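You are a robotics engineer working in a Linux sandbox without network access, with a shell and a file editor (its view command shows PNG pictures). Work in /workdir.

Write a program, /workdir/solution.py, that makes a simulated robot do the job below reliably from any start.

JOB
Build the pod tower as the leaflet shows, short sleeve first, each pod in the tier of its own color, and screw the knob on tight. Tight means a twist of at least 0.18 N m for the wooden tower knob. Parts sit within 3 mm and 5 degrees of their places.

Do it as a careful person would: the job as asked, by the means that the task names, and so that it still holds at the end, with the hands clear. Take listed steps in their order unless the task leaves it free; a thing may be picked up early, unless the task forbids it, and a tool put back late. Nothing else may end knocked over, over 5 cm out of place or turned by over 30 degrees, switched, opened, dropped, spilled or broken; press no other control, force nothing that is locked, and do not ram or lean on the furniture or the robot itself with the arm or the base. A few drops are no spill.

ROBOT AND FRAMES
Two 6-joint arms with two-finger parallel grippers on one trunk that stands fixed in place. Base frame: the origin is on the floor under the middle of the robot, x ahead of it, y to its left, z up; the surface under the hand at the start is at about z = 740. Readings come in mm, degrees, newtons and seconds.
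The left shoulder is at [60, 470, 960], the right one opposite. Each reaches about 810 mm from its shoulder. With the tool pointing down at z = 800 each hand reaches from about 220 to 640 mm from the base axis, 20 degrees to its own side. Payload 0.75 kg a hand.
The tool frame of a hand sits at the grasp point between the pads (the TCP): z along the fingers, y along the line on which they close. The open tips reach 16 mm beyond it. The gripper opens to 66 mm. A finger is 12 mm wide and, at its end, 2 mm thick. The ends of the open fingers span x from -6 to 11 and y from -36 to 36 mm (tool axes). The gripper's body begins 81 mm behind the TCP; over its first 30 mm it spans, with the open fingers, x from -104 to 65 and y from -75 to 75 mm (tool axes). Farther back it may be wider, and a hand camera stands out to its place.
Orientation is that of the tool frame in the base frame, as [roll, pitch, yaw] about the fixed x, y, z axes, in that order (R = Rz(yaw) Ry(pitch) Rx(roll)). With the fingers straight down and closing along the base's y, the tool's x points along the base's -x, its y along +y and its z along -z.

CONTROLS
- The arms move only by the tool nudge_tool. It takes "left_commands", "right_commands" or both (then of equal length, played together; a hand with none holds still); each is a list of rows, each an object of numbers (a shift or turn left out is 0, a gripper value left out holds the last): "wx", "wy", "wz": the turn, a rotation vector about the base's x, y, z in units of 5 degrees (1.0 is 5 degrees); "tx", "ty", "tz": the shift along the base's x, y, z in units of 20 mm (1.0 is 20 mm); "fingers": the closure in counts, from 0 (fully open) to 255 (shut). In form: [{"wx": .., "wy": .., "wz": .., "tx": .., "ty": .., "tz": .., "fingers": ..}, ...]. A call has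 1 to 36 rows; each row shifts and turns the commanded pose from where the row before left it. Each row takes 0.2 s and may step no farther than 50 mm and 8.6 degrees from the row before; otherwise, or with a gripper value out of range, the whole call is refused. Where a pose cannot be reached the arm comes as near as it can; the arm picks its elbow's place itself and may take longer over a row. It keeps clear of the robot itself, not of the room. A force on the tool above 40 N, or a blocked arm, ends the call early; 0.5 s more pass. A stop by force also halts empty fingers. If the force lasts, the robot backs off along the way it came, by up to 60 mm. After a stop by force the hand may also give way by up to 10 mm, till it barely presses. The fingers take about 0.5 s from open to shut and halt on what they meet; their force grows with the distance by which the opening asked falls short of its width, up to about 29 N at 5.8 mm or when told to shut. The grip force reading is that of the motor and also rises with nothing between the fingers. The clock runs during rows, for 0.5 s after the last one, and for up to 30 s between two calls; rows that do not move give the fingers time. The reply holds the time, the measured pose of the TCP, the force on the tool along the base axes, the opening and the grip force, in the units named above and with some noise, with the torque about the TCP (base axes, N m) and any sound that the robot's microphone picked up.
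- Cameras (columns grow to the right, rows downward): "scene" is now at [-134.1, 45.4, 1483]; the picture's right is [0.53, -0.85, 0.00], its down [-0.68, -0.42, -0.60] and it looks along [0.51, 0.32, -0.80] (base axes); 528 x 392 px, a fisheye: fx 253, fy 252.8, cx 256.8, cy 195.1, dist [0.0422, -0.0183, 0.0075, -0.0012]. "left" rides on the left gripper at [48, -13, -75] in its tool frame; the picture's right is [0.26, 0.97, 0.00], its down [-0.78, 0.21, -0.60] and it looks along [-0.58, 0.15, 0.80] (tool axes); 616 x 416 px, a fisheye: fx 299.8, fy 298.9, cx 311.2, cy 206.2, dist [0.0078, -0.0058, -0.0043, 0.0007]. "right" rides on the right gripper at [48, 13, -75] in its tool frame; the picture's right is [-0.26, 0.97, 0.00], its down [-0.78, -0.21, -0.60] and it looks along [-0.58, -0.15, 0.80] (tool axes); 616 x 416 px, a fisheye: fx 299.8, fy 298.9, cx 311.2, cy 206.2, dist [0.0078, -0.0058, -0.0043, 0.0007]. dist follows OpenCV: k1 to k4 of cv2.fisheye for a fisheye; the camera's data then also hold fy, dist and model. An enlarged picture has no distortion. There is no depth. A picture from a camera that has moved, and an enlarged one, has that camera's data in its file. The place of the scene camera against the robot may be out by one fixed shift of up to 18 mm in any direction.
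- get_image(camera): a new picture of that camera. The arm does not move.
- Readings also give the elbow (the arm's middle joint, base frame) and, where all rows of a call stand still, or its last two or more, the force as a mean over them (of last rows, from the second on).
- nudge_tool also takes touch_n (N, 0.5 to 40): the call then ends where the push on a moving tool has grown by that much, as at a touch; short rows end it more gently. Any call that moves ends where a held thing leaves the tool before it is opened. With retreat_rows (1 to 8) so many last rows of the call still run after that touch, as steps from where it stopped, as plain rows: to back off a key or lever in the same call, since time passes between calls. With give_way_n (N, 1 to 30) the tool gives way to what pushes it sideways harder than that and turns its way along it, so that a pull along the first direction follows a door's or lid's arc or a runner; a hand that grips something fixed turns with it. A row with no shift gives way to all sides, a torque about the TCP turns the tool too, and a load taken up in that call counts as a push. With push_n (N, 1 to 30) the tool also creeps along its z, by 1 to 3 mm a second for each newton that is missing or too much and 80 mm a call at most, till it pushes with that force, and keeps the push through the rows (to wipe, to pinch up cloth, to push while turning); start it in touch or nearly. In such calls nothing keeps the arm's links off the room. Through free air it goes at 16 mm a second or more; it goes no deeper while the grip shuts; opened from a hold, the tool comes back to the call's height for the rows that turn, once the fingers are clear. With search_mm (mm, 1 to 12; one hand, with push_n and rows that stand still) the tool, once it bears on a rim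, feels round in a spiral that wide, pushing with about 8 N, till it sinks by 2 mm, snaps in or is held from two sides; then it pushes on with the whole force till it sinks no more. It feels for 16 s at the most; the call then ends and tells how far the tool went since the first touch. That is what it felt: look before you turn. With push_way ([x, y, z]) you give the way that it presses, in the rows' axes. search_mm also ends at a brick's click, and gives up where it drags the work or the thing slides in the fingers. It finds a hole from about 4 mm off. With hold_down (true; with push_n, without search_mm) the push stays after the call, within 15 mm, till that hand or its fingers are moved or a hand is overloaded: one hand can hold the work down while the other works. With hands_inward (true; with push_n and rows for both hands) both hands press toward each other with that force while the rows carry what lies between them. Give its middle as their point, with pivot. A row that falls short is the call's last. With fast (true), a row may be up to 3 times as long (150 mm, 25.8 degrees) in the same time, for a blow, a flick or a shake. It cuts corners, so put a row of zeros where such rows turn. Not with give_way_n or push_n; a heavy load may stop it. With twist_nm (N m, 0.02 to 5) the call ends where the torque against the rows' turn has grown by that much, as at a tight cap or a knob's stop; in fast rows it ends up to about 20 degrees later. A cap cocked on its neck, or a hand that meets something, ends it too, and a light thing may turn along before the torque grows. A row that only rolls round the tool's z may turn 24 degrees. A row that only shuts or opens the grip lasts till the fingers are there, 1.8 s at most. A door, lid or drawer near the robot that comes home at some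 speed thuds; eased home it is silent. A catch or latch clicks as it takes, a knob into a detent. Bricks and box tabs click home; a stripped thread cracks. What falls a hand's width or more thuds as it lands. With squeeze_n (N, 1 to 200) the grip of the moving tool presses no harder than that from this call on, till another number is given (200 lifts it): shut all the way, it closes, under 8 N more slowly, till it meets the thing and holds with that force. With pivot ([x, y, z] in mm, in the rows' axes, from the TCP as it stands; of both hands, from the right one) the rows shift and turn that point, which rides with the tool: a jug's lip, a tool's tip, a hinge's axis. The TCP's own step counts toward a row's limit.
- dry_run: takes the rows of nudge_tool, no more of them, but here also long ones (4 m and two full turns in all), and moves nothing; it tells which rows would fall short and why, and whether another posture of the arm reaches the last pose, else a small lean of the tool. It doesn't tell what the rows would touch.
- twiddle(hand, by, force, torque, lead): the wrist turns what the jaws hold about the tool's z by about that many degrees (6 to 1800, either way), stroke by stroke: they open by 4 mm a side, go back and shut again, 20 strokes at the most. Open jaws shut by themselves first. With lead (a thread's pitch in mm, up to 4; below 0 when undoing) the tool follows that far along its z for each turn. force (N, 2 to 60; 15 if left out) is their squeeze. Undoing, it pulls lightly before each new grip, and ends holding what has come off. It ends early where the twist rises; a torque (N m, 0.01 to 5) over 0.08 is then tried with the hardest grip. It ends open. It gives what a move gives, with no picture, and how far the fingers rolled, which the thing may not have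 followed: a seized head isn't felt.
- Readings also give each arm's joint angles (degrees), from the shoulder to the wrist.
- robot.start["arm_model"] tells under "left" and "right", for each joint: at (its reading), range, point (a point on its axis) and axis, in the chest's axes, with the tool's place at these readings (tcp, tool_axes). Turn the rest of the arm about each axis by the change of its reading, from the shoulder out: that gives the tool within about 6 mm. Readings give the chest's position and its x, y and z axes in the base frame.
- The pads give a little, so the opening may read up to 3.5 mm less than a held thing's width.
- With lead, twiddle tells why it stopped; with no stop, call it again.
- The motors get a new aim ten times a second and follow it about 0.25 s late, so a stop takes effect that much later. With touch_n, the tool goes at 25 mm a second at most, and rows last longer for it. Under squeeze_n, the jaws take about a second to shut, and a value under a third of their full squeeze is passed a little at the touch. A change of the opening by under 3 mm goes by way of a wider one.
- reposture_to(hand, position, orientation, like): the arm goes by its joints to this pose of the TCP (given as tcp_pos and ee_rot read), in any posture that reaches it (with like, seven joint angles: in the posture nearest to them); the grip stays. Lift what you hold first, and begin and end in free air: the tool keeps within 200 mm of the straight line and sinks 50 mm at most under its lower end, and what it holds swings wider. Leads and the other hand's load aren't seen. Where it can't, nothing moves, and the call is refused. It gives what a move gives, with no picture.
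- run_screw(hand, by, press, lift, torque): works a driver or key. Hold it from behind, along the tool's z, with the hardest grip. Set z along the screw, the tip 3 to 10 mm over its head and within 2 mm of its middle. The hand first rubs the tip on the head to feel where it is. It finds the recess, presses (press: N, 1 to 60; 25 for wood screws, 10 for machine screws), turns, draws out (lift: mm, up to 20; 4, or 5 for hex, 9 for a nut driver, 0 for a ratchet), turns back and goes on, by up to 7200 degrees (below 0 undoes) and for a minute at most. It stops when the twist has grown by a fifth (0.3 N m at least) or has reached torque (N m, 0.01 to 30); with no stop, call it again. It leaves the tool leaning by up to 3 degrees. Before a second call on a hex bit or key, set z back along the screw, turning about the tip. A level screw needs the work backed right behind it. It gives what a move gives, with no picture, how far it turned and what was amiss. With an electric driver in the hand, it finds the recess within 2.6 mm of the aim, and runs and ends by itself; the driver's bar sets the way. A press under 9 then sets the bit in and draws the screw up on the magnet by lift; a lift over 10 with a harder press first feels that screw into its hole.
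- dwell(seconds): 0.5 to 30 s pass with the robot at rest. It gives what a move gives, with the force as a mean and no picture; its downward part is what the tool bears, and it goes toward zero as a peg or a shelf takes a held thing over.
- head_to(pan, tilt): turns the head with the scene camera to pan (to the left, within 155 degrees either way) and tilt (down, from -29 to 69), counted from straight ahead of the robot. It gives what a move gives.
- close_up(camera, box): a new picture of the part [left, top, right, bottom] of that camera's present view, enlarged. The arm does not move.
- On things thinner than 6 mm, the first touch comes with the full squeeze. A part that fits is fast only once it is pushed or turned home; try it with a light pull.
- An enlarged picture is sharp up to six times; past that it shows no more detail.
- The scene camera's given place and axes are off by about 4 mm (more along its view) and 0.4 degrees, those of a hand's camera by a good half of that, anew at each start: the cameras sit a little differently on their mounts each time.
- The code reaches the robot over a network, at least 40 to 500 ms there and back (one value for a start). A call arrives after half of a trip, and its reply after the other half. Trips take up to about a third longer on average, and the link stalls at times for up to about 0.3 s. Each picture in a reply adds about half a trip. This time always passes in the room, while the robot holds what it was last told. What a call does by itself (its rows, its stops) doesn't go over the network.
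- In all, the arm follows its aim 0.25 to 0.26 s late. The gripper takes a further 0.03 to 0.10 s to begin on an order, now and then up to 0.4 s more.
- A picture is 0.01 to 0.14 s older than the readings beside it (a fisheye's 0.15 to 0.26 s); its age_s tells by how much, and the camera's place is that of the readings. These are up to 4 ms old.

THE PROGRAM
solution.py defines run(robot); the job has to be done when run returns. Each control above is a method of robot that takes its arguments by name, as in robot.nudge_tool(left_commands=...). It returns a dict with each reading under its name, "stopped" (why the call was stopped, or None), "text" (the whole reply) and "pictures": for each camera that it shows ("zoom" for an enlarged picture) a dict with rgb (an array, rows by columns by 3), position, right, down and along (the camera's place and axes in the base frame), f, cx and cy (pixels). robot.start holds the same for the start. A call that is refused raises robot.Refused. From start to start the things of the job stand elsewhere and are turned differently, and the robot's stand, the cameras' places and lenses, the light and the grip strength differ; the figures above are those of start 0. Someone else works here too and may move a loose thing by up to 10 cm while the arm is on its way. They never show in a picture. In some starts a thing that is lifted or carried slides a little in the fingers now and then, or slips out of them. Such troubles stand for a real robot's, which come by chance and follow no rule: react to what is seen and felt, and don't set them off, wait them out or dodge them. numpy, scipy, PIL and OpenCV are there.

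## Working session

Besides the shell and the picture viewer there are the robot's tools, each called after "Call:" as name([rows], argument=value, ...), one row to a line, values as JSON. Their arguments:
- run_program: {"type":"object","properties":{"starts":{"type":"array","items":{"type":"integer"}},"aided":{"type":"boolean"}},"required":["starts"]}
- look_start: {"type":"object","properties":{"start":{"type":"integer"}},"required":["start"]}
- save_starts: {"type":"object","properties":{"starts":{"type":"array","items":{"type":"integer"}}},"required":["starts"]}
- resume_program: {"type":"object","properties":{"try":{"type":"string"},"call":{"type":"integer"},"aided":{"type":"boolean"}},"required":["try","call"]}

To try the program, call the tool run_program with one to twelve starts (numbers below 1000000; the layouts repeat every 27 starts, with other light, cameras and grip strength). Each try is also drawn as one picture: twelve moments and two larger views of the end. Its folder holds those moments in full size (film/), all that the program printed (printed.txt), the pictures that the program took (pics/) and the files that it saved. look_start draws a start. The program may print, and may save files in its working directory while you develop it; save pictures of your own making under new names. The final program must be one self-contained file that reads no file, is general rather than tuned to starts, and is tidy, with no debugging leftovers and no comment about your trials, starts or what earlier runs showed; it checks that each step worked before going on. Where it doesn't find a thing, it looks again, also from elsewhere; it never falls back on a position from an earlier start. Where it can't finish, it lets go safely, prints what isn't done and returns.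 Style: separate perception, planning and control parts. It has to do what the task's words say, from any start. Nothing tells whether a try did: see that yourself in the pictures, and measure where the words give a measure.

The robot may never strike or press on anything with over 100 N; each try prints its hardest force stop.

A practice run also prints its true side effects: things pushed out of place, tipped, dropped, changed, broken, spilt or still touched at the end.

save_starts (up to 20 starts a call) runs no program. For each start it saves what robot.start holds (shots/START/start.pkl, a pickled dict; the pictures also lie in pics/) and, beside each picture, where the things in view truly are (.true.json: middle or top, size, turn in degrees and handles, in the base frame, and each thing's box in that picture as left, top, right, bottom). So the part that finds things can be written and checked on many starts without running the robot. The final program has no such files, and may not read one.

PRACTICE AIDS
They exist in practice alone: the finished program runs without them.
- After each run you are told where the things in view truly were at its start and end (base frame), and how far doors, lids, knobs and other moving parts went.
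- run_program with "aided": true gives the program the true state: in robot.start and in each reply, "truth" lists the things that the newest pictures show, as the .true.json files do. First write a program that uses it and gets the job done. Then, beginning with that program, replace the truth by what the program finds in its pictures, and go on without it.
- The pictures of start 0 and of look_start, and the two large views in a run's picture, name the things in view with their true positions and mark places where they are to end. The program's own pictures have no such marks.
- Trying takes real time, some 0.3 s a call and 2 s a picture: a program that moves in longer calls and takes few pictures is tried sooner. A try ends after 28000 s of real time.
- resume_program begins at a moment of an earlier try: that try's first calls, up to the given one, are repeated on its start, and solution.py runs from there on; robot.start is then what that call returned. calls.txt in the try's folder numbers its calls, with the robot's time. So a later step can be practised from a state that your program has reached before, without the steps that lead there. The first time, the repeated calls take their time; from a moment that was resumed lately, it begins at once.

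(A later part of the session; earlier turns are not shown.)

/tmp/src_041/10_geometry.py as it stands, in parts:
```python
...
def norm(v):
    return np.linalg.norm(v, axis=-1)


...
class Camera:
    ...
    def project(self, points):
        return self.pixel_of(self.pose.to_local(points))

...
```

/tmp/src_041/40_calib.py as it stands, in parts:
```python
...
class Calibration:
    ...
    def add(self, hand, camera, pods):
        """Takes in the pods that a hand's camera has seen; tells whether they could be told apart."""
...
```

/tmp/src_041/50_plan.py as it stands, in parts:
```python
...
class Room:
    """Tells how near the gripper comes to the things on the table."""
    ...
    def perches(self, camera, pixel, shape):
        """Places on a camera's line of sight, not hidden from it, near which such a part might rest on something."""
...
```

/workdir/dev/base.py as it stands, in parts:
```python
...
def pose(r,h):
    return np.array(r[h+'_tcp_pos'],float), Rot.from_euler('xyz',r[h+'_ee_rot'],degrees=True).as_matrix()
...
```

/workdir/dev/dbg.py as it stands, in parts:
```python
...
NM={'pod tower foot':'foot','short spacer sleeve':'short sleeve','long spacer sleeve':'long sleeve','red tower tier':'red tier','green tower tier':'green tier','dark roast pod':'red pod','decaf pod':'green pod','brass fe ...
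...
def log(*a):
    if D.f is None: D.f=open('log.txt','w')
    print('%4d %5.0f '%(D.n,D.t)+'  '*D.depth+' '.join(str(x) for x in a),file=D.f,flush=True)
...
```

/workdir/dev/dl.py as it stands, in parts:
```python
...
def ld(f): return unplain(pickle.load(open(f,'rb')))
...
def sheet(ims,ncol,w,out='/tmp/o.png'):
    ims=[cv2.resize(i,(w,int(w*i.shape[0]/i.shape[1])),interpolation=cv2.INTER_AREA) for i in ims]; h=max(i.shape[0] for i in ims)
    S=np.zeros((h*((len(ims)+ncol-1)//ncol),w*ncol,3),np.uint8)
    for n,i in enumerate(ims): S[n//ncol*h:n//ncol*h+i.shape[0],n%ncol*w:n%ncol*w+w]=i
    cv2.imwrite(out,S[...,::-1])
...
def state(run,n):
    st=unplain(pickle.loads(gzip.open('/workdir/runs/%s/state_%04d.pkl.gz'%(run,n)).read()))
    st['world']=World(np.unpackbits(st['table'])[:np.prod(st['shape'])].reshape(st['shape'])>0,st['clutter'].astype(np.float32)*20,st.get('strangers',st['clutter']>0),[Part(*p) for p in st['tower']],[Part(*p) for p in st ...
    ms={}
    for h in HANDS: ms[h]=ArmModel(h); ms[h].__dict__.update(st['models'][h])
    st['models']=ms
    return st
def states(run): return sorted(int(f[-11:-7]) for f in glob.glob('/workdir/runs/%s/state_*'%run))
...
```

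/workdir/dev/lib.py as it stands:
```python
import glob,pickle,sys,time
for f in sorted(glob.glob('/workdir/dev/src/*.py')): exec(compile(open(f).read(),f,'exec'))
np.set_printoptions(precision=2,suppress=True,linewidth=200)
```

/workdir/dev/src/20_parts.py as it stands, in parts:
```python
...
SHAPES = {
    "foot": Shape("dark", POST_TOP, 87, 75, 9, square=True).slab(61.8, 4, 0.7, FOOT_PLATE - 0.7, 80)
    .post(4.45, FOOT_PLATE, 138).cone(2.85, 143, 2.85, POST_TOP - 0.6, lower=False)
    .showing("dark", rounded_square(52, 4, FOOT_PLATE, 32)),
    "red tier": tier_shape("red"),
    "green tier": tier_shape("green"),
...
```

```bash
cd /workdir && cat dev/src/35_find.py; sed -n 1,230p dev/src/45_world.py
```

```text
# ======================================================================================
# Perception: finding the parts, the table and whatever else stands on it
# ======================================================================================

NEAR, FAR, WIDE = 150.0, 900.0, 750.0  # the stretch of the table's level that is mapped
CELL = 2.5
ON_TABLE = (4, 4, 0.01, 0.01, 0.01, 5)  # spread of a resting part's pose
SURE_MATCH, GOOD_MATCH, FAIR_MATCH = 0.7, 0.55, 0.45  # enough to be sure of a part, to find it, and to know it again


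def level_points(cell, z=TABLE):
    """A grid over the mapped stretch: rows run from far to near, columns from left to right."""
    x, y = np.meshgrid(np.arange(FAR, NEAR, -cell), np.arange(WIDE, -WIDE, -cell), indexing="ij")
    return np.stack([x, y, np.full_like(x, z)], -1)


def cell_of(points):
    """Column and row in the maps, not rounded."""
    return (np.array([WIDE, FAR]) - np.asarray(points)[..., 1::-1]) / CELL


def footprint(points):
    """The cells of the map under the points' convex hull."""
    cells = np.zeros((int((FAR - NEAR) / CELL), int(2 * WIDE / CELL)), np.uint8)
    return cv2.fillConvexPoly(cells, cv2.convexHull((cell_of(points) * 16).round().astype(np.int32)), 1, shift=4) > 0


def distance_to(cells):
    """The distance from each cell of the map to the nearest of those cells."""
    steps = cv2.distanceTransform((~cells).astype(np.uint8), cv2.DIST_L2, 5)
    return np.maximum(CELL * np.minimum(steps, cells.size) - 0.5, 0)


def look_up(cells, points):
    """A map's values under the points."""
    column, row = np.clip(cell_of(points).round().astype(int), 0, np.array(cells.shape[1::-1]) - 1).T
    return cells[row, column]


def flat_shifts(reach, step):
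    steps = np.arange(-(reach // step), reach // step + 1) * step
    return lattice(steps, steps, [0])


def mosaic(cameras):
    """One camera that looks straight down, with 1 mm pixels on the table, made of pictures from one place."""
    size, eye = (int(FAR - NEAR), int(2 * WIDE)), cameras[0].pose.p
    rgb, best = np.zeros((*size, 3), np.uint8), np.full(size, -np.inf, np.float32)
    for camera in cameras:
        pixels = cv2.resize(camera.project(level_points(5.0) + [-2, -2, 0]).astype(np.float32), size[::-1])
        inside = np.minimum(pixels, np.float32(camera.size - 1) - pixels).min(-1)
        worth = np.where(inside > 0, inside + np.float32(camera.focal[0]), inside)
        rgb[worth > best] = sample(camera.rgb, pixels)[worth > best]
        best = np.maximum(best, worth)
    return Camera({"rgb": rgb, "position": eye, "right": [0, -1, 0], "down": [-1, 0, 0], "along": [0, 0, -1],
                   "f": eye[2] - TABLE, "cx": WIDE - eye[1], "cy": FAR - eye[0]})


def likely_places(view, shape, region, upset):
    """Places on the table where the shape's paint shows and nothing known accounts for it."""
    points = level_points(2 * CELL, TABLE + min(shape.height * 0.7, 12 if shape.square else 40))
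    pixels, bare = view.camera.project(points), ~view.covered_by(view.screens, 3)
    cover = sample(view.paint(shape.paint) * bare, pixels)
    if shape.paint == "steel":
        glints = sample(view.paint("glint") * bare, pixels) * upset[::2, ::2]
        cover = np.maximum(cover * sample(view.paint("speck"), pixels), glints)
    cover *= view.camera.shows(pixels) * region[::2, ::2]
    size = shape.radius / (2 * CELL)
    cover = blurred(cover, 0.6 * size) - blurred(cover, 1.8 * size)
    peaks = (cover >= cv2.dilate(cover, disc(size))) & (cover > 0.1)
    return points[peaks][np.argsort(-cover[peaks])][:24, :2]


def refit(view, part, spread=ON_TABLE):
    """The part laid exactly on the picture, and how well it matches there, 0 to 1."""
    motion, share = fit([view], [part], Pose(part.middle), spread)
    part = part.moved(motion)
    return part, share * min(1.0, 0.3 + view.painted(part)[0]) * min(1.0, 0.5 + view.share_in_sight(part))


def yaws_about(place, angles):
    return [nudge(Pose(place), [0, 0, 0, 0, 0, angle]) for angle in angles]


def match_near(view, kind, place, rest, spread=ON_TABLE):
    """The best match for a part that rests in the given way near the place."""
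    part = Part(kind, rest.shifted([*place, TABLE]))
    shifts = flat_shifts(18 + 0.4 * part.shape.height * (not part.shape.square), 3)
    if part.shape.square:
        sets = [range(0, 90, 5)]
    else:
        sets = [range(0, 360, 16), range(8, 360, 16)] if 5 < rest.lean < 175 else [[0]]
    motions = [best_motion([view], [part], yaws_about(part.middle, angles), shifts, 2.0) for angles in sets]
    return max((refit(view, part.moved(motion), spread) for motion in motions), key=lambda match: match[1])


def find_parts(view, wanted, region, upset=False, spread=ON_TABLE, witnesses=()):
    """Looks in a region of the table for upright parts of the wanted kinds, and in its upset cells for fallen ones.

    Other cameras may bear witness where two matches vie with each other.
    """
    found, upset = [], region & upset
    for _, kinds in itertools.groupby(SHAPES, lambda k: (SHAPES[k].paint, SHAPES[k].square)):
        missing = [kind for kind in kinds for _ in range(wanted.count(kind))]
        if not missing:
            continue
        rest_of_view = view.behind(found)
        matches = [match_near(rest_of_view, kind, place, rest, spread)
                   for place in likely_places(rest_of_view, SHAPES[missing[0]], region, upset)
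                   for kind in sorted(set(missing))
                   for rest in (SHAPES[kind].rests() if look_up(upset, place) else [Pose()])]
        ranks = {part: match for part, match in matches if match > GOOD_MATCH}
        for witness in map(View, witnesses):
            for part in ranks:
                ranks[part] += 2 * witness.merits([part], flat_shifts(3, 1), 1.0).max() / len(witnesses)
        for part in sorted(ranks, key=ranks.get, reverse=True):
            if part.kind in missing and not any(overlap(part, other) for other in found):
                missing.remove(part.kind)
                found.append(part)
    return found


def attitudes(shape):
    """Axes of a part in all ways of lying that look different, some 20 degrees apart."""
    for lean in range(0, 61, 12) if shape.square else range(0, 91 if shape.two_way else 181, 18):
        for azimuth in np.linspace(0, 360, int(18 * np.sin(np.radians(lean))) + 1, endpoint=False):
            for spin in range(0, 90, 12) if shape.square else [0]:
                yield rz(azimuth) @ ry(lean) @ rz(spin - azimuth)


def find_stray(views, kind, places):
    """The best match for a part that lies in any way, and on whatever, near one of the places."""
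    shape, options = SHAPES[kind], []
    steps = np.arange(-4, 5) * (8 if shape.square else 3.5)
    shifts = lattice(steps, steps, steps[1:-1] / (1 + shape.square))
    for place, axes in itertools.product(places, attitudes(shape)):
        part = Part(kind, Pose(place - shape.height / 2 * axes[:, 2], axes))
        merits = sum(view.merits([part], shifts, 4.0 if shape.square else 2.0) for view in views)
        merits[part.corners[:, 2].min() + shifts[:, 2] < TABLE - 6] = 0
        options.append((merits.max(), part.moved(Pose(shifts[merits.argmax()]))))
    matches = []
    for _, part in sorted(options, key=lambda option: -option[0])[:12]:
        for reaches in ((6.0, 4.0, 3.0), (3.0, 2.0, 1.5)):
            part = part.moved(fit(views, [part], Pose(part.middle), (4, 4, 4, 10, 10, 10), reaches)[0])
        shares = [refit(view, part, (2, 2, 2, 2, 2, 2))[1] for view in views if view.share_in_sight(part) > 0.35]
        matches.append((part, sum(shares) / max(len(shares), 2)))
    return max(matches, key=lambda match: match[1])


def overlap(a, b):
    """Whether two resting parts would take up the same room."""
    sizes = [0.7 * p.shape.radius if p.shape.square else min(p.shape.radius, p.shape.height / 2) for p in (a, b)]
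    return norm((a.middle - b.middle)[:2]) < 0.9 * sum(sizes) + 8 * (a.shape.paint == b.shape.paint)


def bare_table(view):
    """Which pixels of a mosaic show the bare table top."""
    middle = np.s_[250:550:4, 300:-300:4]
    tint = np.median(view.tint[middle].reshape(-1, 2), axis=0)
    bare = (norm(blurred(view.tint, 1.5) - tint) < 0.13) & (view.light > np.median(view.light[middle]) - 0.9)
    bare = opened(bare, 2).astype(np.uint8)
    _, patches, stats, _ = cv2.connectedComponentsWithStats(bare)
    return patches == 1 + stats[1:, cv2.CC_STAT_AREA].argmax(), bare > 0


def table_top(view):
    """The cells of the map that lie on the table."""
    outline = cv2.convexHull(cv2.findNonZero(bare_table(view)[0].astype(np.uint8)))
    top = cv2.fillConvexPoly(np.zeros(view.light.shape, np.float32), outline, 1)
    return sample(top, view.camera.project(level_points(CELL))) > 0.5


def clutter_heights(view, parts, table):
    """How high, at the most, things that are no part of the job stand on each cell of the table."""
    strange = opened(~bare_table(view)[1] & ~view.covered_by(parts, 6), 5)
    strange = cv2.morphologyEx(strange, cv2.MORPH_CLOSE, disc(5))
    hidden = np.maximum(strange, view.covered_by(parts, 6))
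    standing = table & (sample(strange, view.camera.project(level_points(CELL))) > 0.5)
    heights = np.zeros(table.shape, np.float32)
    for height in range(20, 300, 20):
        heights[standing] = height
        standing &= sample(hidden, view.camera.project(level_points(CELL, TABLE + height))) > 0.5
    return heights

# ======================================================================================
# Perception: keeping track of what stands where
# ======================================================================================

BY_HAND = (4, 4, 2, 0.4, 0.4, 5)  # spread of a resting part's pose as a hand's camera sees it
HAND_SIGHT = 480.0  # how far a hand's camera makes out a small part


@dataclass
class World:
    """What is known to stand on the table. The tower begins with the foot; unsure parts may be on it.

    Clutter is the height of whatever else stands there. Strangers marks where that stood at first,
    and where something was wrongly taken for a part.
    """

    table: np.ndarray
    clutter: np.ndarray
    strangers: np.ndarray
    tower: list
    loose: list
    unsure: list = ()

    @property
    def foot(self):
        return self.tower[0]

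    @property
    def tip(self):
        return self.foot.pose.to_world([0, 0, POST_TOP])

    @property
    def complete(self):
        """Whether all parts are in the tower, with the knob down on the ferrule."""
        tower = self.tower
        return len(tower) == len(ALL_KINDS) and tower[-1].pose.p[2] < tower[-2].corners[:, 2].max() + 2.5

    @property
    def parts(self):
        return [*self.tower, *self.loose, *self.unsure]

    def without(self, part):
        tower, loose = ([other for other in parts if other is not part] for parts in (self.tower, self.loose))
        return replace(self, tower=tower, loose=loose)

    def found(self, part):
        """The world with one more part: in the tower if it sits on one of the next seats, or is a knob on the stud."""
        kind, seats = self.open_seats()
        for seat in seats if part.kind == kind and part.pose.lean < 7 else ():
            off = part.pose.p - seat.p
            if norm(off[:2]) < 5 and (off[2] < 2.5 or kind == "knob"):
                seated = part.at(Pose(seat.p + (kind == "knob") * off[2] * UP, rz(part.pose.yaw)))
                return replace(self, tower=self.tower + [seated])
        return replace(self, loose=self.loose + [part])

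    def skew(self, part):
        """How far a square part is turned against the foot."""
        return wrap(part.pose.yaw - self.foot.pose.yaw, 90)

    def askew(self, limit):
        """The tiers in the tower that are turned against the foot by more than the limit."""
        return [part for part in self.tower if part.shape.square and abs(self.skew(part)) > limit]

    def perched(self, part):
        """Whether a loose part rests on something other than the table, or in a hole of a loose tier."""
        return (part.corners[:, 2].min() > TABLE + 4
                or all(abs(part.pose.lean - rest.lean) > 5 for rest in part.shape.rests())
                or any(overlap(part, other) and other.shape.square > part.shape.square for other in self.loose))

    def missing(self, held=()):
        """The kinds of the parts whose whereabouts aren't known."""
        return list((Counter(ALL_KINDS) - Counter(part.kind for part in [*self.parts, *held])).elements())

    def open_seats(self):
        """The kind of part that comes next, and its seats that are still empty."""
        for kind, bearer, seats in STEPS:
            base = next(part.pose for part in self.tower if part.kind == bearer)
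            taken = [part.pose.p for part in self.tower if part.kind == kind]
            empty = [base @ seat for seat in seats if all(norm((base @ seat).p - place) > 25 for place in taken)]
            if empty:
                return kind, empty
        return None, []

    def ahead(self, kind, foot_pose):
        """The world as it will be when that kind's turn has come, with the foot at that pose."""
        world = replace(self, tower=[part.moved(foot_pose @ self.foot.pose.inv()) for part in self.tower])
        while world.open_seats()[0] not in (kind, None):
            earlier, seats = world.open_seats()
            world.tower = world.tower + [Part(earlier, seat) for seat in seats]
            world.loose = [part for part in world.loose if part.kind != earlier]
        return world


def first_world(view, witnesses=()):
    """The world as a mosaic shows it before the work begins."""
    table = table_top(view)
    parts = find_parts(view, ALL_KINDS, distance_to(table) < 15, witnesses=witnesses)
    clutter, feet = clutter_heights(view, parts, table), [part for part in parts if part.kind == "foot"]
    return World(table, clutter, clutter > 0, feet, [part for part in parts if part not in feet])


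def search_table(view, world, held, upset, by_hand=False):
    """The world with those of its missing parts added that the view shows, upright or fallen on an upset cell."""
    region, spread = world.table & (world.clutter < 100), BY_HAND if by_hand else ON_TABLE
    if by_hand:
        region &= norm(level_points(CELL) - view.camera.pose.p) < HAND_SIGHT
    sight, doubtful = view.behind(world.parts), distance_to(world.strangers | ~world.table) < 15
    found = [part for part in find_parts(sight, world.missing(held), region, upset, spread)
             if not any(overlap(part, other) for other in world.parts)
             and (not look_up(doubtful, part.middle) or refit(sight, part, spread)[1] > SURE_MATCH)]
    return replace(world, tower=[p for p in found if p.kind == "foot"] or world.tower,
                   loose=world.loose + [p for p in found if p.kind != "foot"])


def unexplained_change(earlier, later):
    """The pixels in which two mosaics differ more than the worlds do that were seen in them."""
    (before, old), (after, new) = earlier, later
    come, gone = ([p for p in a.parts if all(p.kind != q.kind or norm(p.middle - q.middle) > 12 for q in b.parts)]
                  for a, b in ((new, old), (old, new)))
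    explained = after.covered_by(come, 4) | (after.covered_by(gone, 8) & bare_table(after)[1])
    return opened(after.differs(before) & ~explained, 3)


def suspect_pixels(view, change, shape):
    """Where in a mosaic such a part may lie, judging by the change and its paint; the likeliest first."""
    size = max(shape.radius, shape.height / 2)
    density = blurred(change * (1 + view.paint(shape.paint)), 0.55 * size)
    peaks = (density >= cv2.dilate(density, disc(min(1.3 * size, 50)))) & (density > 0.15)
    return np.argwhere(peaks)[np.argsort(-density[peaks]), ::-1]


def layer_of(bearer, tower):
    """A square part of the tower with the pods that it bears."""
    return [part for part in tower if part.shape.paint == bearer.shape.paint]


def turned_layers(view, parts):
    """The tower's parts, with the foot and each tier turned about the post as the view shows them."""
    for bearer in [part for part in parts if part.shape.square]:
        layer = layer_of(bearer, parts)
        sight = view.behind(part for part in parts if part not in layer)
        motion = best_motion([sight], layer, yaws_about(bearer.pose.p, range(-8, 9)), flat_shifts(1, 1), 1.0)
        turned = [part.moved(motion) for part in layer]
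        finer, _ = fit([sight], turned, bearer.pose, (1, 1, 0.3, 1, 1, 2), (1.5, 1.2, 0.8))
        spin = nudge(Pose(bearer.pose.p), [0, 0, 0, 0, 0, (finer @ motion).yaw])
        parts = [part.moved(spin) if part in layer else part for part in parts]
    return parts


def track_tower(view, tower, unsure):
    """The tower as the view shows it; as it was, if too much of it is covered."""
    base = tower[0].pose
    for (reach, step, angles), extra in itertools.product(((6, 2, [0]), (130, 5, range(-45, 46, 6))),
                                                          [list(unsure)] * bool(unsure) + [[]]):
        parts = tower + extra
        motion = best_motion([view], parts, yaws_about(base.p, angles), flat_shifts(reach, step), 0.6 * step)
        finer, share = fit([view], [part.moved(motion) for part in parts], Pose(motion.to_world(base.p)), ON_TABLE)
        if share > FAIR_MATCH:
            parts = turned_layers(view, [part.moved(finer @ motion) for part in parts])
            finer, share = fit([view], parts, Pose(parts[0].pose.p), (2, 2, 0.01, 0.01, 0.01, 0.01), (1.2, 0.8))
            if share > GOOD_MATCH:
                return [part.at(Pose(part.pose.p + (finer.to_world(base.p) - base.p) * [1, 1, 0], rz(part.pose.yaw)))
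                        for part in parts[:len(tower)]]
    return tower


def track_loose(view, world, change):
    """The loose parts that are still in their places, or may be so out of sight."""
    loose = []
    for part in world.loose:
        sight = view.behind(world.without(part).parts)
        if sight.share_in_sight(part) < 0.4:
            loose.append(part)
            continue
        seen, match = refit(sight, part)
        if match > FAIR_MATCH:
            loose.append(seen)
        elif change[view.covered_by([part])].mean() < 0.1:
            loose.append(part)
    return loose


def seating(view, world, part):
    """A part where the view shows it, on its seat or higher up, and the share of its edges that show there."""
    sight = view.behind(world.parts)
    turns = yaws_about(part.pose.p, range(-8, 9, 2) if part.shape.square else [0])
    highest = POD_BODY if part.kind.endswith("pod") else world.tip[2] - part.pose.p[2]
    best = (part, 0.0)
    for rises in (np.zeros(1), np.arange(3, highest + 1)):
        seen = part.moved(best_motion([sight], [part], turns, rises[:, None] * UP, 1.0))
        motion, share = fit([sight], [seen], Pose(seen.middle), (0.7, 0.7, 1.2, 1, 1, 2), (1.5, 1.2, 0.8))
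        if share > best[1] + 0.05:
            best = (seen.moved(motion), share)
    return best


def check_seats(view, world, held):
    """The world with those missing parts added that sit on the tower's next seats, or are stuck above them."""
    kind, seats = world.open_seats()
    matches = [seating(view, world, Part(kind, seat)) for seat in seats if kind in world.missing(held)]
    for seen, match in sorted(matches, key=lambda option: -option[1]):
        if match > GOOD_MATCH and kind in world.missing(held):
            world = world.found(seen)
    return world


def updated_world(view, earlier, world, held):
    """The world as a new mosaic shows it."""
    change = view.differs(earlier)
    tower = world.tower and track_tower(view.behind(world.loose), world.tower, world.unsure)
    world = replace(world, tower=tower, loose=track_loose(view, world, change), unsure=())
    upset = distance_to(sample(opened(change, 2), view.camera.project(level_points(CELL, TABLE + 12))) > 0.5) < 20
    world = search_table(view, check_seats(view, world, held) if tower else world, held, upset)
    return replace(world, clutter=clutter_heights(view, world.parts, world.table))


def sight_part(view, part):
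    """A resting part as a hand's camera sees it, and how well it matches there."""
    options = []
    for reach, rise in ((0, 0), (3, 0), (9, 0), (3, -3), (3, 3)):
        guess = part.moved(best_motion([view], [part], [Pose()], flat_shifts(reach, 1.5) + rise * UP, 1.5))
        for reaches in ((3.0, 2.0, 1.2, 0.8), (1.2, 1.0, 0.8)):
            motion, share = fit([view], [guess], Pose(guess.middle), BY_HAND, reaches)
            share *= min(1.0, 0.7 + view.painted(guess.moved(motion))[0])
            options.append((share - 0.02 * abs(rise), guess.moved(motion), share))
    return max(options, key=lambda option: option[0])[1:]


def sight_load(view, tool, load):
```

```bash
cd /workdir && cat > /tmp/s2.py <<'EOF'
exec(open('/workdir/dev/dl.py').read())
ims=[]
for run in ('042_start205','042_start151'):
    f=sorted(glob.glob('/workdir/runs/%s/stray_*'%run))[0]; a,r,t=ld(f); print(a[1],a[2],r[0].pose.p,r[1])
    for n,v in enumerate(a[0]):
        im=np.clip((v.camera.rgb/255.)**0.7*255,0,255).astype(np.uint8)
        for p in a[2]: cv2.circle(im,tuple(v.camera.project(np.array([p]))[0].astype(int).tolist()),4,(255,255,0),-1)
        if n==0: im=im[400:750,500:850].copy()
        ims.append(im)
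sheet(ims,4,360)
EOF
python /tmp/s2.py; grep -n "def perches" -A22 dev/src/50_plan.py
```

```text
red tier [[198.8  55.5 935. ]
 [212.9  57.8 910. ]
 [227.1  60.2 885. ]
 [241.2  62.6 860. ]] [221.7  50.3 900.4] 0.29578255135408715
red tier [[218.3  30.6 935. ]
 [233.4  32.3 910. ]
 [248.5  34.  885. ]
 [263.6  35.8 860. ]] [273.4  35.4 843. ] 0.18997327902263306
43:    def perches(self, camera, pixel, shape):
44-        """Places on a camera's line of sight, not hidden from it, near which such a part might rest on something."""
45-        places, reach, apart = [], max(shape.height, shape.radius) / 2 + 5, max(20, shape.radius / 3)
46-        for point in camera.on_level(np.tile(pixel, (40, 1)), TABLE + np.linspace(205, 10, 40)):
47-            borne = min(self.gap(point[None]), point[2] - TABLE) < reach
48-            if borne and (not places or norm(point - places[-1]) > apart):
49-                places.append(point)
50-            if not any(self.gap(near[None]) for near in point + ring(9, count=4)):
51-                break
52-        return np.array(places)
53-
54-    def gaps(self, tool, opening):
55-        """The room round the fingers and round the gripper's body."""
56-        fingers = tool.to_world(FINGER_POINTS + np.sign(FINGER_POINTS) * [0, opening / 2, 0])
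57-        body = tool.to_world(BODY_POINTS)
58-        return self.gap(fingers) * (fingers[:, 2].min() > TABLE + 1.5), min(self.gap(body), body[:, 2].min() - TABLE)
59-
60-    def crowding(self, tools, opening):
61-        """The cost of passing through these poses; infinite where one of them doesn't fit."""
62-        worst = 0.0
63-        for tool in tools:
64-            fingers, body = self.gaps(tool, opening)
65-            if fingers < 2 or body < 8:
```

View /tmp/o.png

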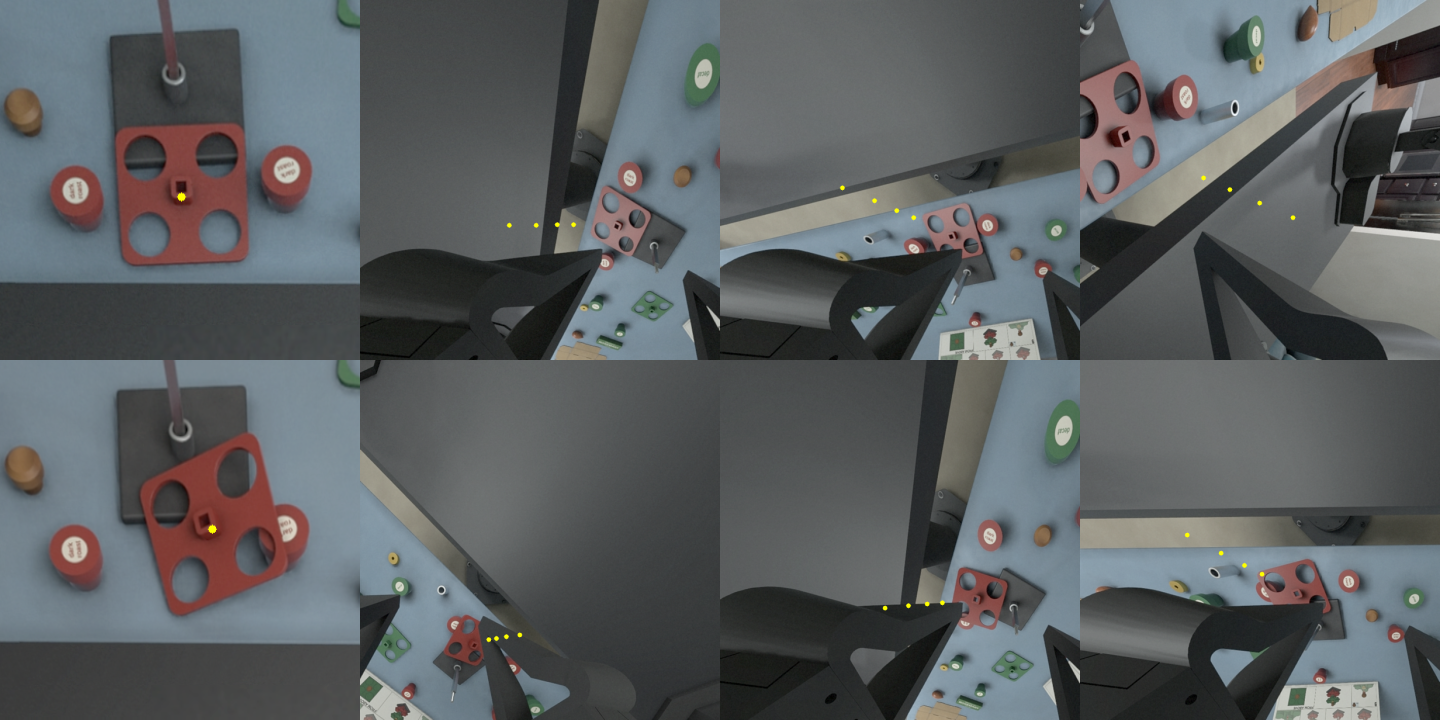

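```bash
cd /workdir && sed -n 1,42p dev/src/50_plan.py; sed -n 66,420p dev/src/50_plan.py
```

```text
# ======================================================================================
# Planning: room, grips, routes and places
# ======================================================================================

JOINT_LOW = np.array([-170, -100, 28, -130, 9, -170])
JOINT_HIGH = np.array([170, 69.7, 150, 130, 120, 170])
JOINT_COMFORT = np.array([20, 20, 30, 40, 28, 20])
STAND = np.array([140.0, 795.0])  # x and z of the front edge of the robot's own stand
# Points of the wrist, motor, camera and rail in the tool's frame, and how near each may come to that edge.
BULGES = np.array([[0, 0, -200, 95], [-114, 0, -110, 62], [67, 0, -90, 65], [0, 75, -92, 82], [0, -75, -92, 82]])
LIFT = 45.0  # how far a part is lifted straight up
HOVER = 17.0  # how far over the post's tip a part waits
STAND_OFFS = (40.0, 16.0)  # how far from a tier's side the fingers wait to look, and to press
STROKE = 160.0  # the tool rolls this far to either side when it screws

# For each sort of seat: tilts of the tool, whether the grips are makeshift, and from what cost on they are tried.
USUAL_GRIPS = [(range(-170, 181, 10), False, 0.0), (range(-175, 180, 10), False, 2.5)]
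GRIP_STYLES = {"post": USUAL_GRIPS, "tier": USUAL_GRIPS, "thread": [(range(1), False, 0.0)],
               "table": USUAL_GRIPS + [(range(-175, 181, 5), True, np.inf)]}


class Room:
    """Tells how near the gripper comes to the things on the table."""

    def __init__(self, world):
        heights = world.clutter
        for part in world.parts:
            for solid in part.shape.solids:
                corners = part.pose.to_world(solid.corners)
                top = np.round(corners[:, 2].max() - TABLE)
                if part.shape.square and part.pose.lean > 1:
                    slope = (corners[solid.corners[:, 2].argmax()] - level_points(CELL)) @ part.pose.R[:, 2]
                    top = np.minimum(top, 2 * np.ceil(slope / part.pose.R[2, 2] / 2))
                heights = np.maximum(heights, footprint(corners) * top)
        self.levels = np.unique(np.maximum(heights, 1))
        self.distances = np.stack([distance_to(heights >= level) for level in self.levels], -1)

    def gap(self, points):
        above = np.maximum(points[:, 2:] - TABLE - self.levels, 0)
        return np.sqrt((look_up(self.distances, points) ** 2 + above ** 2).min())

                return np.inf
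            worst = max(worst, 1.5 * max(0, 1 - fingers / 9) ** 2 + 2 * max(0, 1 - body / 30) ** 2)
        return worst

    def leeway(self, tool, opening, load=None):
        """The least room round the gripper and round a part that it holds."""
        room = min(*self.gaps(tool, opening), tool.p[2] - TABLE)
        if load is None:
            return room
        points = load.moved(tool).pose.to_world(load.shape.cloud)
        return min(room, self.gap(points), points[:, 2].min() - TABLE)


def posture_cost(q):
    """How awkward joint angles are; infinite out of reach or beyond their limits."""
    margin = np.minimum(q - JOINT_LOW, JOINT_HIGH - q)
    cost = (np.maximum(0, 1 - margin / JOINT_COMFORT) ** 2).sum(-1) + 0.3 * (q[..., 3] / 90) ** 2
    return np.where((margin >= 0).all(-1), cost, np.inf)


def first(plans):
    return next(filter(None, plans), None)


def cheapest(bounds, further_cost, limit=np.inf):
    """The index with the least sum of its bound and its further cost, and that sum."""
    best = None
    for index in np.argsort(bounds):
        if bounds[index] >= limit - 0.05:
            break
        cost = bounds[index] + further_cost(index)
        if cost < limit:
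            best, limit = index, cost
    return best, np.inf if best is None else limit


def usable(part, tools, makeshift):
    """Those poses of the tool on a part that point down with level jaws, raised clear of what the part rests on."""
    tips = tools.p[:, 2] + (tools.R[:, 2] @ lattice(FINGER[0, 1:3], [0], FINGER[0, :1]).T).min(1)
    floor = max(part.corners[:, 2].min() + 3 + part.shape.square * (TIER_PLATE + 1),
                TABLE + makeshift * (TIER_PLATE + 2.5))
    tools = tools.shifted(np.maximum(floor - tips, 0)[:, None] * UP)
    return tools[(abs(tools.R[:, 2, 1]) < (0.4 if makeshift else 0.13)) & (tools.R[:, 2, 2] < -0.45)]


def side_grips(part, tilt, makeshift=False):
    """Poses of the tool that take the part by its sides, tilted so against its axis.

    Makeshift grips get to more places: they use the very tips, may be aslant, and take a square hub by its edges.
    """
    shape = part.shape
    azimuths = np.arange(0, 360, 10 if makeshift else 90 if shape.square else 15)
    axes = np.array([tool_axes(a, tilt) for a in azimuths if not shape.square or abs(wrap(a, 90)) <= 30])
    grips = Pose([0, 0, shape.pinch + 3 * makeshift] - axes @ (TIPS if makeshift else PADS), axes)
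    return usable(part, part.pose @ grips, makeshift)


def end_grips(part):
    """Poses of the tool that take a lying part by its two ends."""
    axes = np.array([tool_axes(azimuth, 90, roll) for azimuth in range(0, 360, 6) for roll in (-90, 90)])
    return usable(part, part.pose @ Pose([0, 0, part.shape.height / 2] - axes @ PADS, axes), True)


def backed_off(tool):
    """The pose from which the hand looks at a part and then moves in on it."""
    back = np.maximum(45, (TABLE + 72 - tool.p[..., 2]) / -tool.R[..., 2, 2])
    return tool.shifted(-back[..., None] * tool.R[..., 2])


def wide_open(width):
    return min(width + 18, FULL_OPENING)


def just_open(width):
    return width + 10


@dataclass
class Seat:
    """A place for a part, the height over it from which it is lowered, and from how high it may slide home."""

    pose: Pose
    entry: float
    slide: float
    on: str
    bearer: Part = None


def tower_seats(world):
    """The seats of the leaflet's next step."""
    kind, poses = world.open_seats()
    if kind.endswith("pod"):
        tier = next(part for part in world.tower if part.kind == kind.replace("pod", "tier"))
        return [Seat(pose, POD_BODY + 22, 14, "tier", tier) for pose in poses]
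    to_tip = world.tip[2] - poses[0].p[2]
    if kind == "knob":
        return [Seat(poses[0], to_tip + HOVER, 0, "thread", world.foot)]
    return [Seat(poses[0], to_tip + HOVER, min(55, to_tip - 10), "post", world.foot)]


@dataclass
class Placing:
    """How a held part is seated: its pose there, and the height over that at which it is let go."""

    cost: float
    hand: str
    seat: Seat
    goal: Pose
    release: float


@dataclass
class Transfer:
    """How a part is taken to a seat; the grip is the tool's pose in the part's frame."""

    cost: float
    part: Part
    grip: Pose
    placing: Placing


class Planner:
    """Chooses hands, grips and routes in a given world. With some whim, it leaves the beaten track."""

    def __init__(self, world, models, whim=0):
        self.world, self.models, self.room = world, models, Room(world)
        self.whim, self.dice = min(0.4 * whim, 1.2), np.random.default_rng(whim)
        self._grips = {}

    def given(self, world):
        return Planner(world, self.models)

    def strain(self, hand, tools):
        """How awkward the poses are for the arm; infinite where it can't take them."""
        bulges = tools.p[..., None, :] + BULGES[:, :3] @ np.swapaxes(tools.R, -1, -2)
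        spare = (norm(np.maximum(bulges[..., ::2] - STAND, 0)) - BULGES[:, 3]).min(-1)
        cramped = np.where(spare > 0, np.maximum(1 - spare / 40, 0) ** 2, np.inf)
        return posture_cost(self.models[hand].joints(tools)) + cramped

    def approach_strain(self, hand, tools):
        return (self.strain(hand, tools) + self.strain(hand, backed_off(tools))) / 2

    def approach_crowding(self, part, tool):
        way = [tool.toward(backed_off(tool), share) for share in (0, 0.3, 0.6, 1)]
        return self.room.crowding(way, wide_open(held_width(part.moved(tool.inv()))))

    def release_height(self, width, tool, seat):
        """The lowest height over the seat at which the fingers can let go, and the cost of getting there."""
        best = (np.inf, None)
        for height in (0, 3, 6, 10, 14, 18, 25, 32, 40, 47, 54):
            fall = 1.4 * height / max(seat.slide, 1)
            if height <= seat.slide and fall < best[0]:
                cost = self.room.crowding([tool.shifted(height * UP)], just_open(width)) + fall
                best = min(best, (cost, height), key=lambda option: option[0])
        if best[1] is None:
            return best
        way = [tool.shifted(h * UP) for h in np.linspace(seat.entry, best[1], 4, endpoint=False)]
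        return best[0] + 0.3 * self.room.crowding(way, width), best[1]

    def release_for(self, hand, load, placing):
        """The height at which to let go of the load as it now lies in the fingers; None if that can't be done."""
        tool = placing.goal @ load.pose.inv()
        height = self.release_height(held_width(load), tool, placing.seat)[1]
        ends = [] if height is None else [tool.shifted(h * UP) for h in (height, placing.seat.entry)]
        return height if all(np.isfinite(self.strain(hand, end)) for end in ends) else None

    def placing(self, hand, load, seats, limit=np.inf):
        """The best way to seat a held part, or None."""
        options = [(seat, seat.pose @ Pose(R=rz(spin)) @ flip) for seat in seats for flip in load.shape.flips()
                   for spin in range(0, 360, 90 if load.shape.square else 15)]
        tools = Pose.stack([goal for _, goal in options]) @ load.pose.inv()
        bounds = sum(self.strain(hand, tools.shifted(h * UP)) for h in (seats[0].slide / 2, seats[0].entry)) / 2
        bounds[(abs(tools.R[:, 2, 1]) > 0.3) | (tools.R[:, 2, 2] > -0.4)] = np.inf
        if seats[0].on == "thread":
            bounds += np.nan_to_num(abs(self.models[hand].joints(tools)[:, 5] - STROKE * SIDE[hand])) / 60
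        releases = {}

        def further_cost(index):
            cost, releases[index] = self.release_height(held_width(load), tools[index], options[index][0])
            return cost

        index, cost = cheapest(bounds + self.whim * self.dice.random(len(bounds)), further_cost, limit)
        return None if index is None else Placing(cost, hand, *options[index], releases[index])

    def grips(self, part, tilts, makeshift):
        """For each hand and way of gripping: the least costs of its grips, the hand, the part and the tool's poses."""
        if (part, tilts, makeshift) not in self._grips:
            ways = [(0.5 * (tilt < 0), side_grips(part.at(part.pose @ flip), tilt, makeshift))
                    for tilt in tilts for flip in part.shape.flips() if abs(tilt) <= 90 or not part.shape.two_way]
            if makeshift and not part.shape.square:
                ways.append((0.5, end_grips(part)))
            groups = self._grips[part, tilts, makeshift] = []
            for (cost, tools), hand in itertools.product((way for way in ways if len(way[1].p)), HANDS):
                bounds = self.approach_strain(hand, tools) + 0.3 * self.strain(hand, tools.shifted(LIFT * UP))
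                bounds += cost + 1.5 * (tools.R[:, 2, 2] + 1) + self.whim * self.dice.random(len(bounds))
                groups.append((bounds, hand, part, tools))
        return self._grips[part, tilts, makeshift]

    def transfer(self, parts, seats, enough=0.0):
        """The best way to take one of the parts to one of the seats, or the first good enough; else None."""
        best, limit = None, np.inf
        for tilts, makeshift, wanted_above in GRIP_STYLES[seats[0].on]:
            groups = [group for part in parts if limit >= wanted_above for group in self.grips(part, tilts, makeshift)]
            for bounds, hand, part, tools in sorted(groups, key=lambda group: group[0].min()):
                index, cost = cheapest(bounds, lambda i: self.approach_crowding(part, tools[i]), limit)
                if index is not None:
                    grip = part.pose.inv() @ tools[index]
                    placing = self.placing(hand, part.at(grip.inv()), seats, limit - cost)
                    if placing:
                        limit = cost + placing.cost
                        best = Transfer(limit, part, grip, placing)
                if limit < enough:
                    return best
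        return best

    def squaring(self, tier):
        """The hand, tool pose and way in with which both open fingers press a tier in line with the foot; or None."""
        options = []
        for side, tilt, (roll, front) in itertools.product(range(0, 360, 90), range(15, 66, 5), FINGER_FRONTS.items()):
            azimuth = self.world.foot.pose.yaw + side
            axes, inward = tool_axes(azimuth, tilt, roll), rz(azimuth)[:, 0]
            tool = Pose(tier.pose.p - TIER_HALF * inward - axes @ front, axes)
            options += [(hand, tool, inward) for hand in HANDS if self.room.gaps(tool, FULL_OPENING)[1] > 15]
        ways = [Pose.stack([tool.shifted(-back * inward) for back in STAND_OFFS]) for _, tool, inward in options]
        bounds = [self.strain(hand, way).mean() + abs(way.R[0, 2, 2] + 0.8) for (hand, _, _), way in zip(options, ways)]
        index, _ = cheapest(bounds + self.dice.random(len(bounds)) * self.whim,
                            lambda i: self.room.crowding(ways[i], FULL_OPENING))
        return None if index is None else options[index]

    def peeks(self, hand, hover, load, lens):
        """Two poses near the hover from which the hand's camera sees the stud past its load, from different sides."""
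        tip, mount, width = self.world.tip, self.models[hand].mount, load.shape.width
        stud = np.concatenate([ring(5, z, 6) for z in (0, -6, -12)]) + tip
        tools = Pose.stack([hover.shifted(shift) for rise in (12, -28) for out in (35, 60, 90, 120)
                            for shift in ring(out, rise, 12)])
        sight = Sight(lens.at(mount), [fingers_at(Pose(), width), load])
        costs = self.strain(hand, tools) / 4 + norm(tools.p - hover.p) / 100
        for index in range(len(costs)):
            points, foot = tools[index].to_local(stud), self.world.foot.moved(tools[index].inv())
            costs[index] += 4 * np.mean(~sight.unhidden(points, foot) | ~lens.shows(sight.camera.project(points), 30))
        ways, poses = unit((tools @ mount).p - tip), []
        for _ in range(2):
            index, _ = cheapest(costs, lambda i: 0 if self.room.leeway(tools[i], width, load) > 15 else np.inf, 3.5)
            if index is not None:
                poses.append(tools[index])
                costs += 3.5 * np.maximum(0, 1 - norm(ways - ways[index]) / 0.55)
        return poses

    def route(self, hand, start, end, opening, load=None, margin=25):
        """Joint angles to pass through, no higher up than it takes to keep clear of everything."""
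        model = self.models[hand]
        ends = [model.tool(q) for q in (start, end)]
        at_ends = [self.room.leeway(tool, opening, load) for tool in ends]

        def shortfall(corners):
            worst = 0.0
            for a, b in zip(corners, corners[1:]):
                for share in np.linspace(0, 1, int(abs(b - a)[:5].max() / 2.5 + abs(b - a)[5] / 12) + 2)[1:]:
                    tool = model.tool(a + share * (b - a))
                    need = min(margin, *(room - 3 + 0.3 * norm(tool.p - e.p) for room, e in zip(at_ends, ends)))
                    worst = max(worst, need - self.room.leeway(tool, opening, load))
            return worst

        routes = []
        for level in TABLE + np.array([0, 110, 150, 190, 230, 270, 320]):
            corners = [start, raised(hand, start, level), raised(hand, end, level), end]
            routes.append((shortfall(corners), corners[1:]))
            if routes[-1][0] <= 0:
                break
        return min(routes, key=lambda option: option[0])[1]


def raised(hand, q, level):
    """The joint angles that lift the tool to a level, drawing it in as far as its reach demands."""
    _, wrist, tool = arm_points(hand, q)
    rise, out = level - tool.p[2], (wrist - SHOULDER[hand]) * [1, 1, 0]
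    if rise <= 0:
        return q
    reach = np.sqrt(max(585 ** 2 - (wrist[2] + rise - SHOULDER[hand][2]) ** 2, 0))
    higher = inverse(hand, tool.shifted(rise * UP - unit(out) * max(0, norm(out) - reach)))
    return higher if abs(higher - q)[3:].max() < 60 and higher[4] < JOINT_HIGH[4] else np.r_[higher[:3], q[3:]]


def lookouts(planner, hand, lens, points, bearings):
    """Easy postures with the arm at those bearings, the camera's places, and which of the points it shows from each."""
    model, options = planner.models[hand], []
    for bearing, out, height, tilt, twist, roll in lattice(bearings, (340, 450, 560), (120, 200, 290), (0, 20, 40),
                                                           (-35, 0, 35), (-130, -60, 0, 60, 130)):
        place = SHOULDER[hand] * [1, 1, 0] + out * rz(bearing)[:, 0] + (TABLE + height) * UP
        tool = Pose(place, tool_axes(bearing + twist, tilt, roll))
        if place[0] > 250 and planner.strain(hand, tool) < 0.6:
            camera = lens.at(tool @ model.mount)
            pixels, (width, depth) = camera.project(points), camera.size
            plain = (pixels[:, 1] < 0.55 * depth) | (abs(pixels[:, 0] - camera.centre[0]) < 0.13 * width)
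            seen = camera.shows(pixels, 45) & plain & (norm(points - camera.pose.p) < HAND_SIGHT)
            options.append((model.joints(tool), camera.pose.p, seen))
    return (np.array(column) for column in zip(*options))


def varied_lookouts(planner, hand, lens, lids):
    """Postures, each unlike those before it, from which the hand's camera sees many of the lids."""
    bearings = heading(lids.mean(0) - SHOULDER[hand]) + np.array([-25, 0, 25])
    postures, _, seen = lookouts(planner, hand, lens, lids, bearings)
    scaled, counts = postures / [15, 12, 18, 22, 18, 70], seen.sum(1)
    novelty = np.where(counts >= 3, 3.0, 0.0)
    while novelty.max() > 0:
        index = (novelty * np.sqrt(counts)).argmax()
        novelty[index] = 0
        if planner.room.leeway(planner.models[hand].tool(postures[index]), FULL_OPENING) > 50:
            novelty = np.minimum(np.where(novelty == 3.0, 9.0, novelty), norm(scaled - scaled[index]))
            yield postures[index]


def searching_lookouts(planner, lenses, points, odds):
    """Hands and postures, each showing most of the points, weighted by their odds, that those before it left out."""
    options = [(hand, *option) for hand in HANDS
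               for option in zip(*lookouts(planner, hand, lenses[hand], points, -SIDE[hand] * np.arange(-10, 80, 20)))]
    eyes = np.array([eye for _, _, eye, _ in options])
    worth = np.array([seen * (eye - points)[:, 2] / np.maximum(norm(points - eye), 240) ** 3
                      for _, _, eye, seen in options])
    if planner.world.tower:
        tower = Solid(np.concatenate([part.corners for part in planner.world.tower]))
        beside = ~tower.hides(points, points + UP / 100, 3)
        for row, (_, _, eye, seen) in zip(worth, options):
            row[seen & beside] *= ~tower.hides(points[seen & beside], eye, -3)
    while (worth @ odds).max() > 0:
        index = (worth @ odds).argmax()
        hand, q, _, _ = options[index]
        if planner.room.leeway(planner.models[hand].tool(q), FULL_OPENING) > 35:
            odds = np.where(worth[index] > 0, 0.15 * odds, odds)
            worth *= np.minimum(0.2 + norm(eyes - eyes[index]) / 170, 1)[:, None]
            yield hand, q
        worth[index] = 0
```

```bash
cd /workdir && cat > /tmp/perch.py <<'EOF'
exec(open('/workdir/dev/dl.py').read())
import re
for f in sorted(glob.glob('/workdir/runs/0[234]*/log.txt')):
    run=f.split('/')[-2]; seen=set()
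    for l in open(f):
        m=re.match(r'\s*(\d+)\s+\d+\s+inspect (.*?) \[\s*(\d+)\s+(\d+)\]',l)
        if not m: continue
        n,kind,px=int(m.group(1)),m.group(2),np.array([int(m.group(3)),int(m.group(4))])
        if (kind,tuple(px//20)) in seen: continue
        seen.add((kind,tuple(px//20)))
        try: k=max(s for s in states(run) if s<=n); st=state(run,k)
        except Exception as e: continue
        if 'scene' not in st: continue
        w=st['world']; cam=st['scene']
        ts=[t for t in st['truth'] if NM.get(t['name'])==kind and all(norm(p.middle-t['centre'])>12 for p in w.parts if p.kind==kind)]
        ts=[t for t in ts if norm(cam.project(np.array([t['centre']],float))[0]-px)<60]
        old=Room(w).perches(cam,px,SHAPES[kind]); new=Room(replace(w,clutter=0*w.clutter)).perches(cam,px,SHAPES[kind])
        d=lambda P:'%d places, off %s'%(len(P),(P[norm(P-ts[0]['centre']).argmin()]-ts[0]['centre']).round() if len(P) and ts else '-')
        print(run,n,kind,ts and (ts[0]['centre'],ts[0].get('tilt')),'| old',d(old),'| new',d(new))
EOF
python /tmp/perch.py 2>&1 | cut -c1-200 | tail -50
```

```text
036_start129 200 red tier ([471.0, -10.0, 760.0], 7) | old 4 places, off [-27.   3.  20.] | new 2 places, off [-20.   3.  10.]
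039_start143 367 green tier ([335.0, 24.0, 813.0], 5) | old 6 places, off [-9.  2. -3.] | new 3 places, off [-15.   1.   7.]
039_start145 472 ferrule [] | old 1 places, off - | new 1 places, off -
039_start145 482 ferrule [] | old 1 places, off - | new 1 places, off -
039_start145 493 ferrule [] | old 1 places, off - | new 1 places, off -
039_start146 100 long sleeve ([473.0, 227.0, 750.0], 90) | old 3 places, off [-19.  -5.  10.] | new 3 places, off [-11.  -2.   0.]
039_start148 287 long sleeve ([425.0, -24.0, 750.0], 90) | old 4 places, off [ 4.  1. 10.] | new 2 places, off [11.  0.  0.]
039_start148 359 long sleeve ([366.0, -72.0, 750.0], 90) | old 2 places, off [-15.   3.  15.] | new 2 places, off [-5.  2.  0.]
042_start150 182 green pod ([433.0, 0.0, 760.0], 77) | old 3 places, off [-17.  -1.   0.] | new 1 places, off [-20.  -1.   5.]
042_start150 199 red tier ([478.0, -40.0, 776.0], 18) | old 3 places, off [-20.   7.   4.] | new 4 places, off [-20.   7.   4.]
042_start151 141 red tier ([309.0, 47.0, 782.0], 23) | old 4 places, off [-45. -11.  78.] | new 3 places, off [ 6. -5. -7.]
042_start205 138 red tier ([297.0, 74.0, 761.0], 8) | old 4 places, off [-56. -11.  99.] | new 2 places, off [ 1. -2. -1.]
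042_start208 195 short sleeve ([354.0, 27.0, 750.0], 90) | old 1 places, off [-22.   3.  15.] | new 1 places, off [-16.   3.   5.]
```

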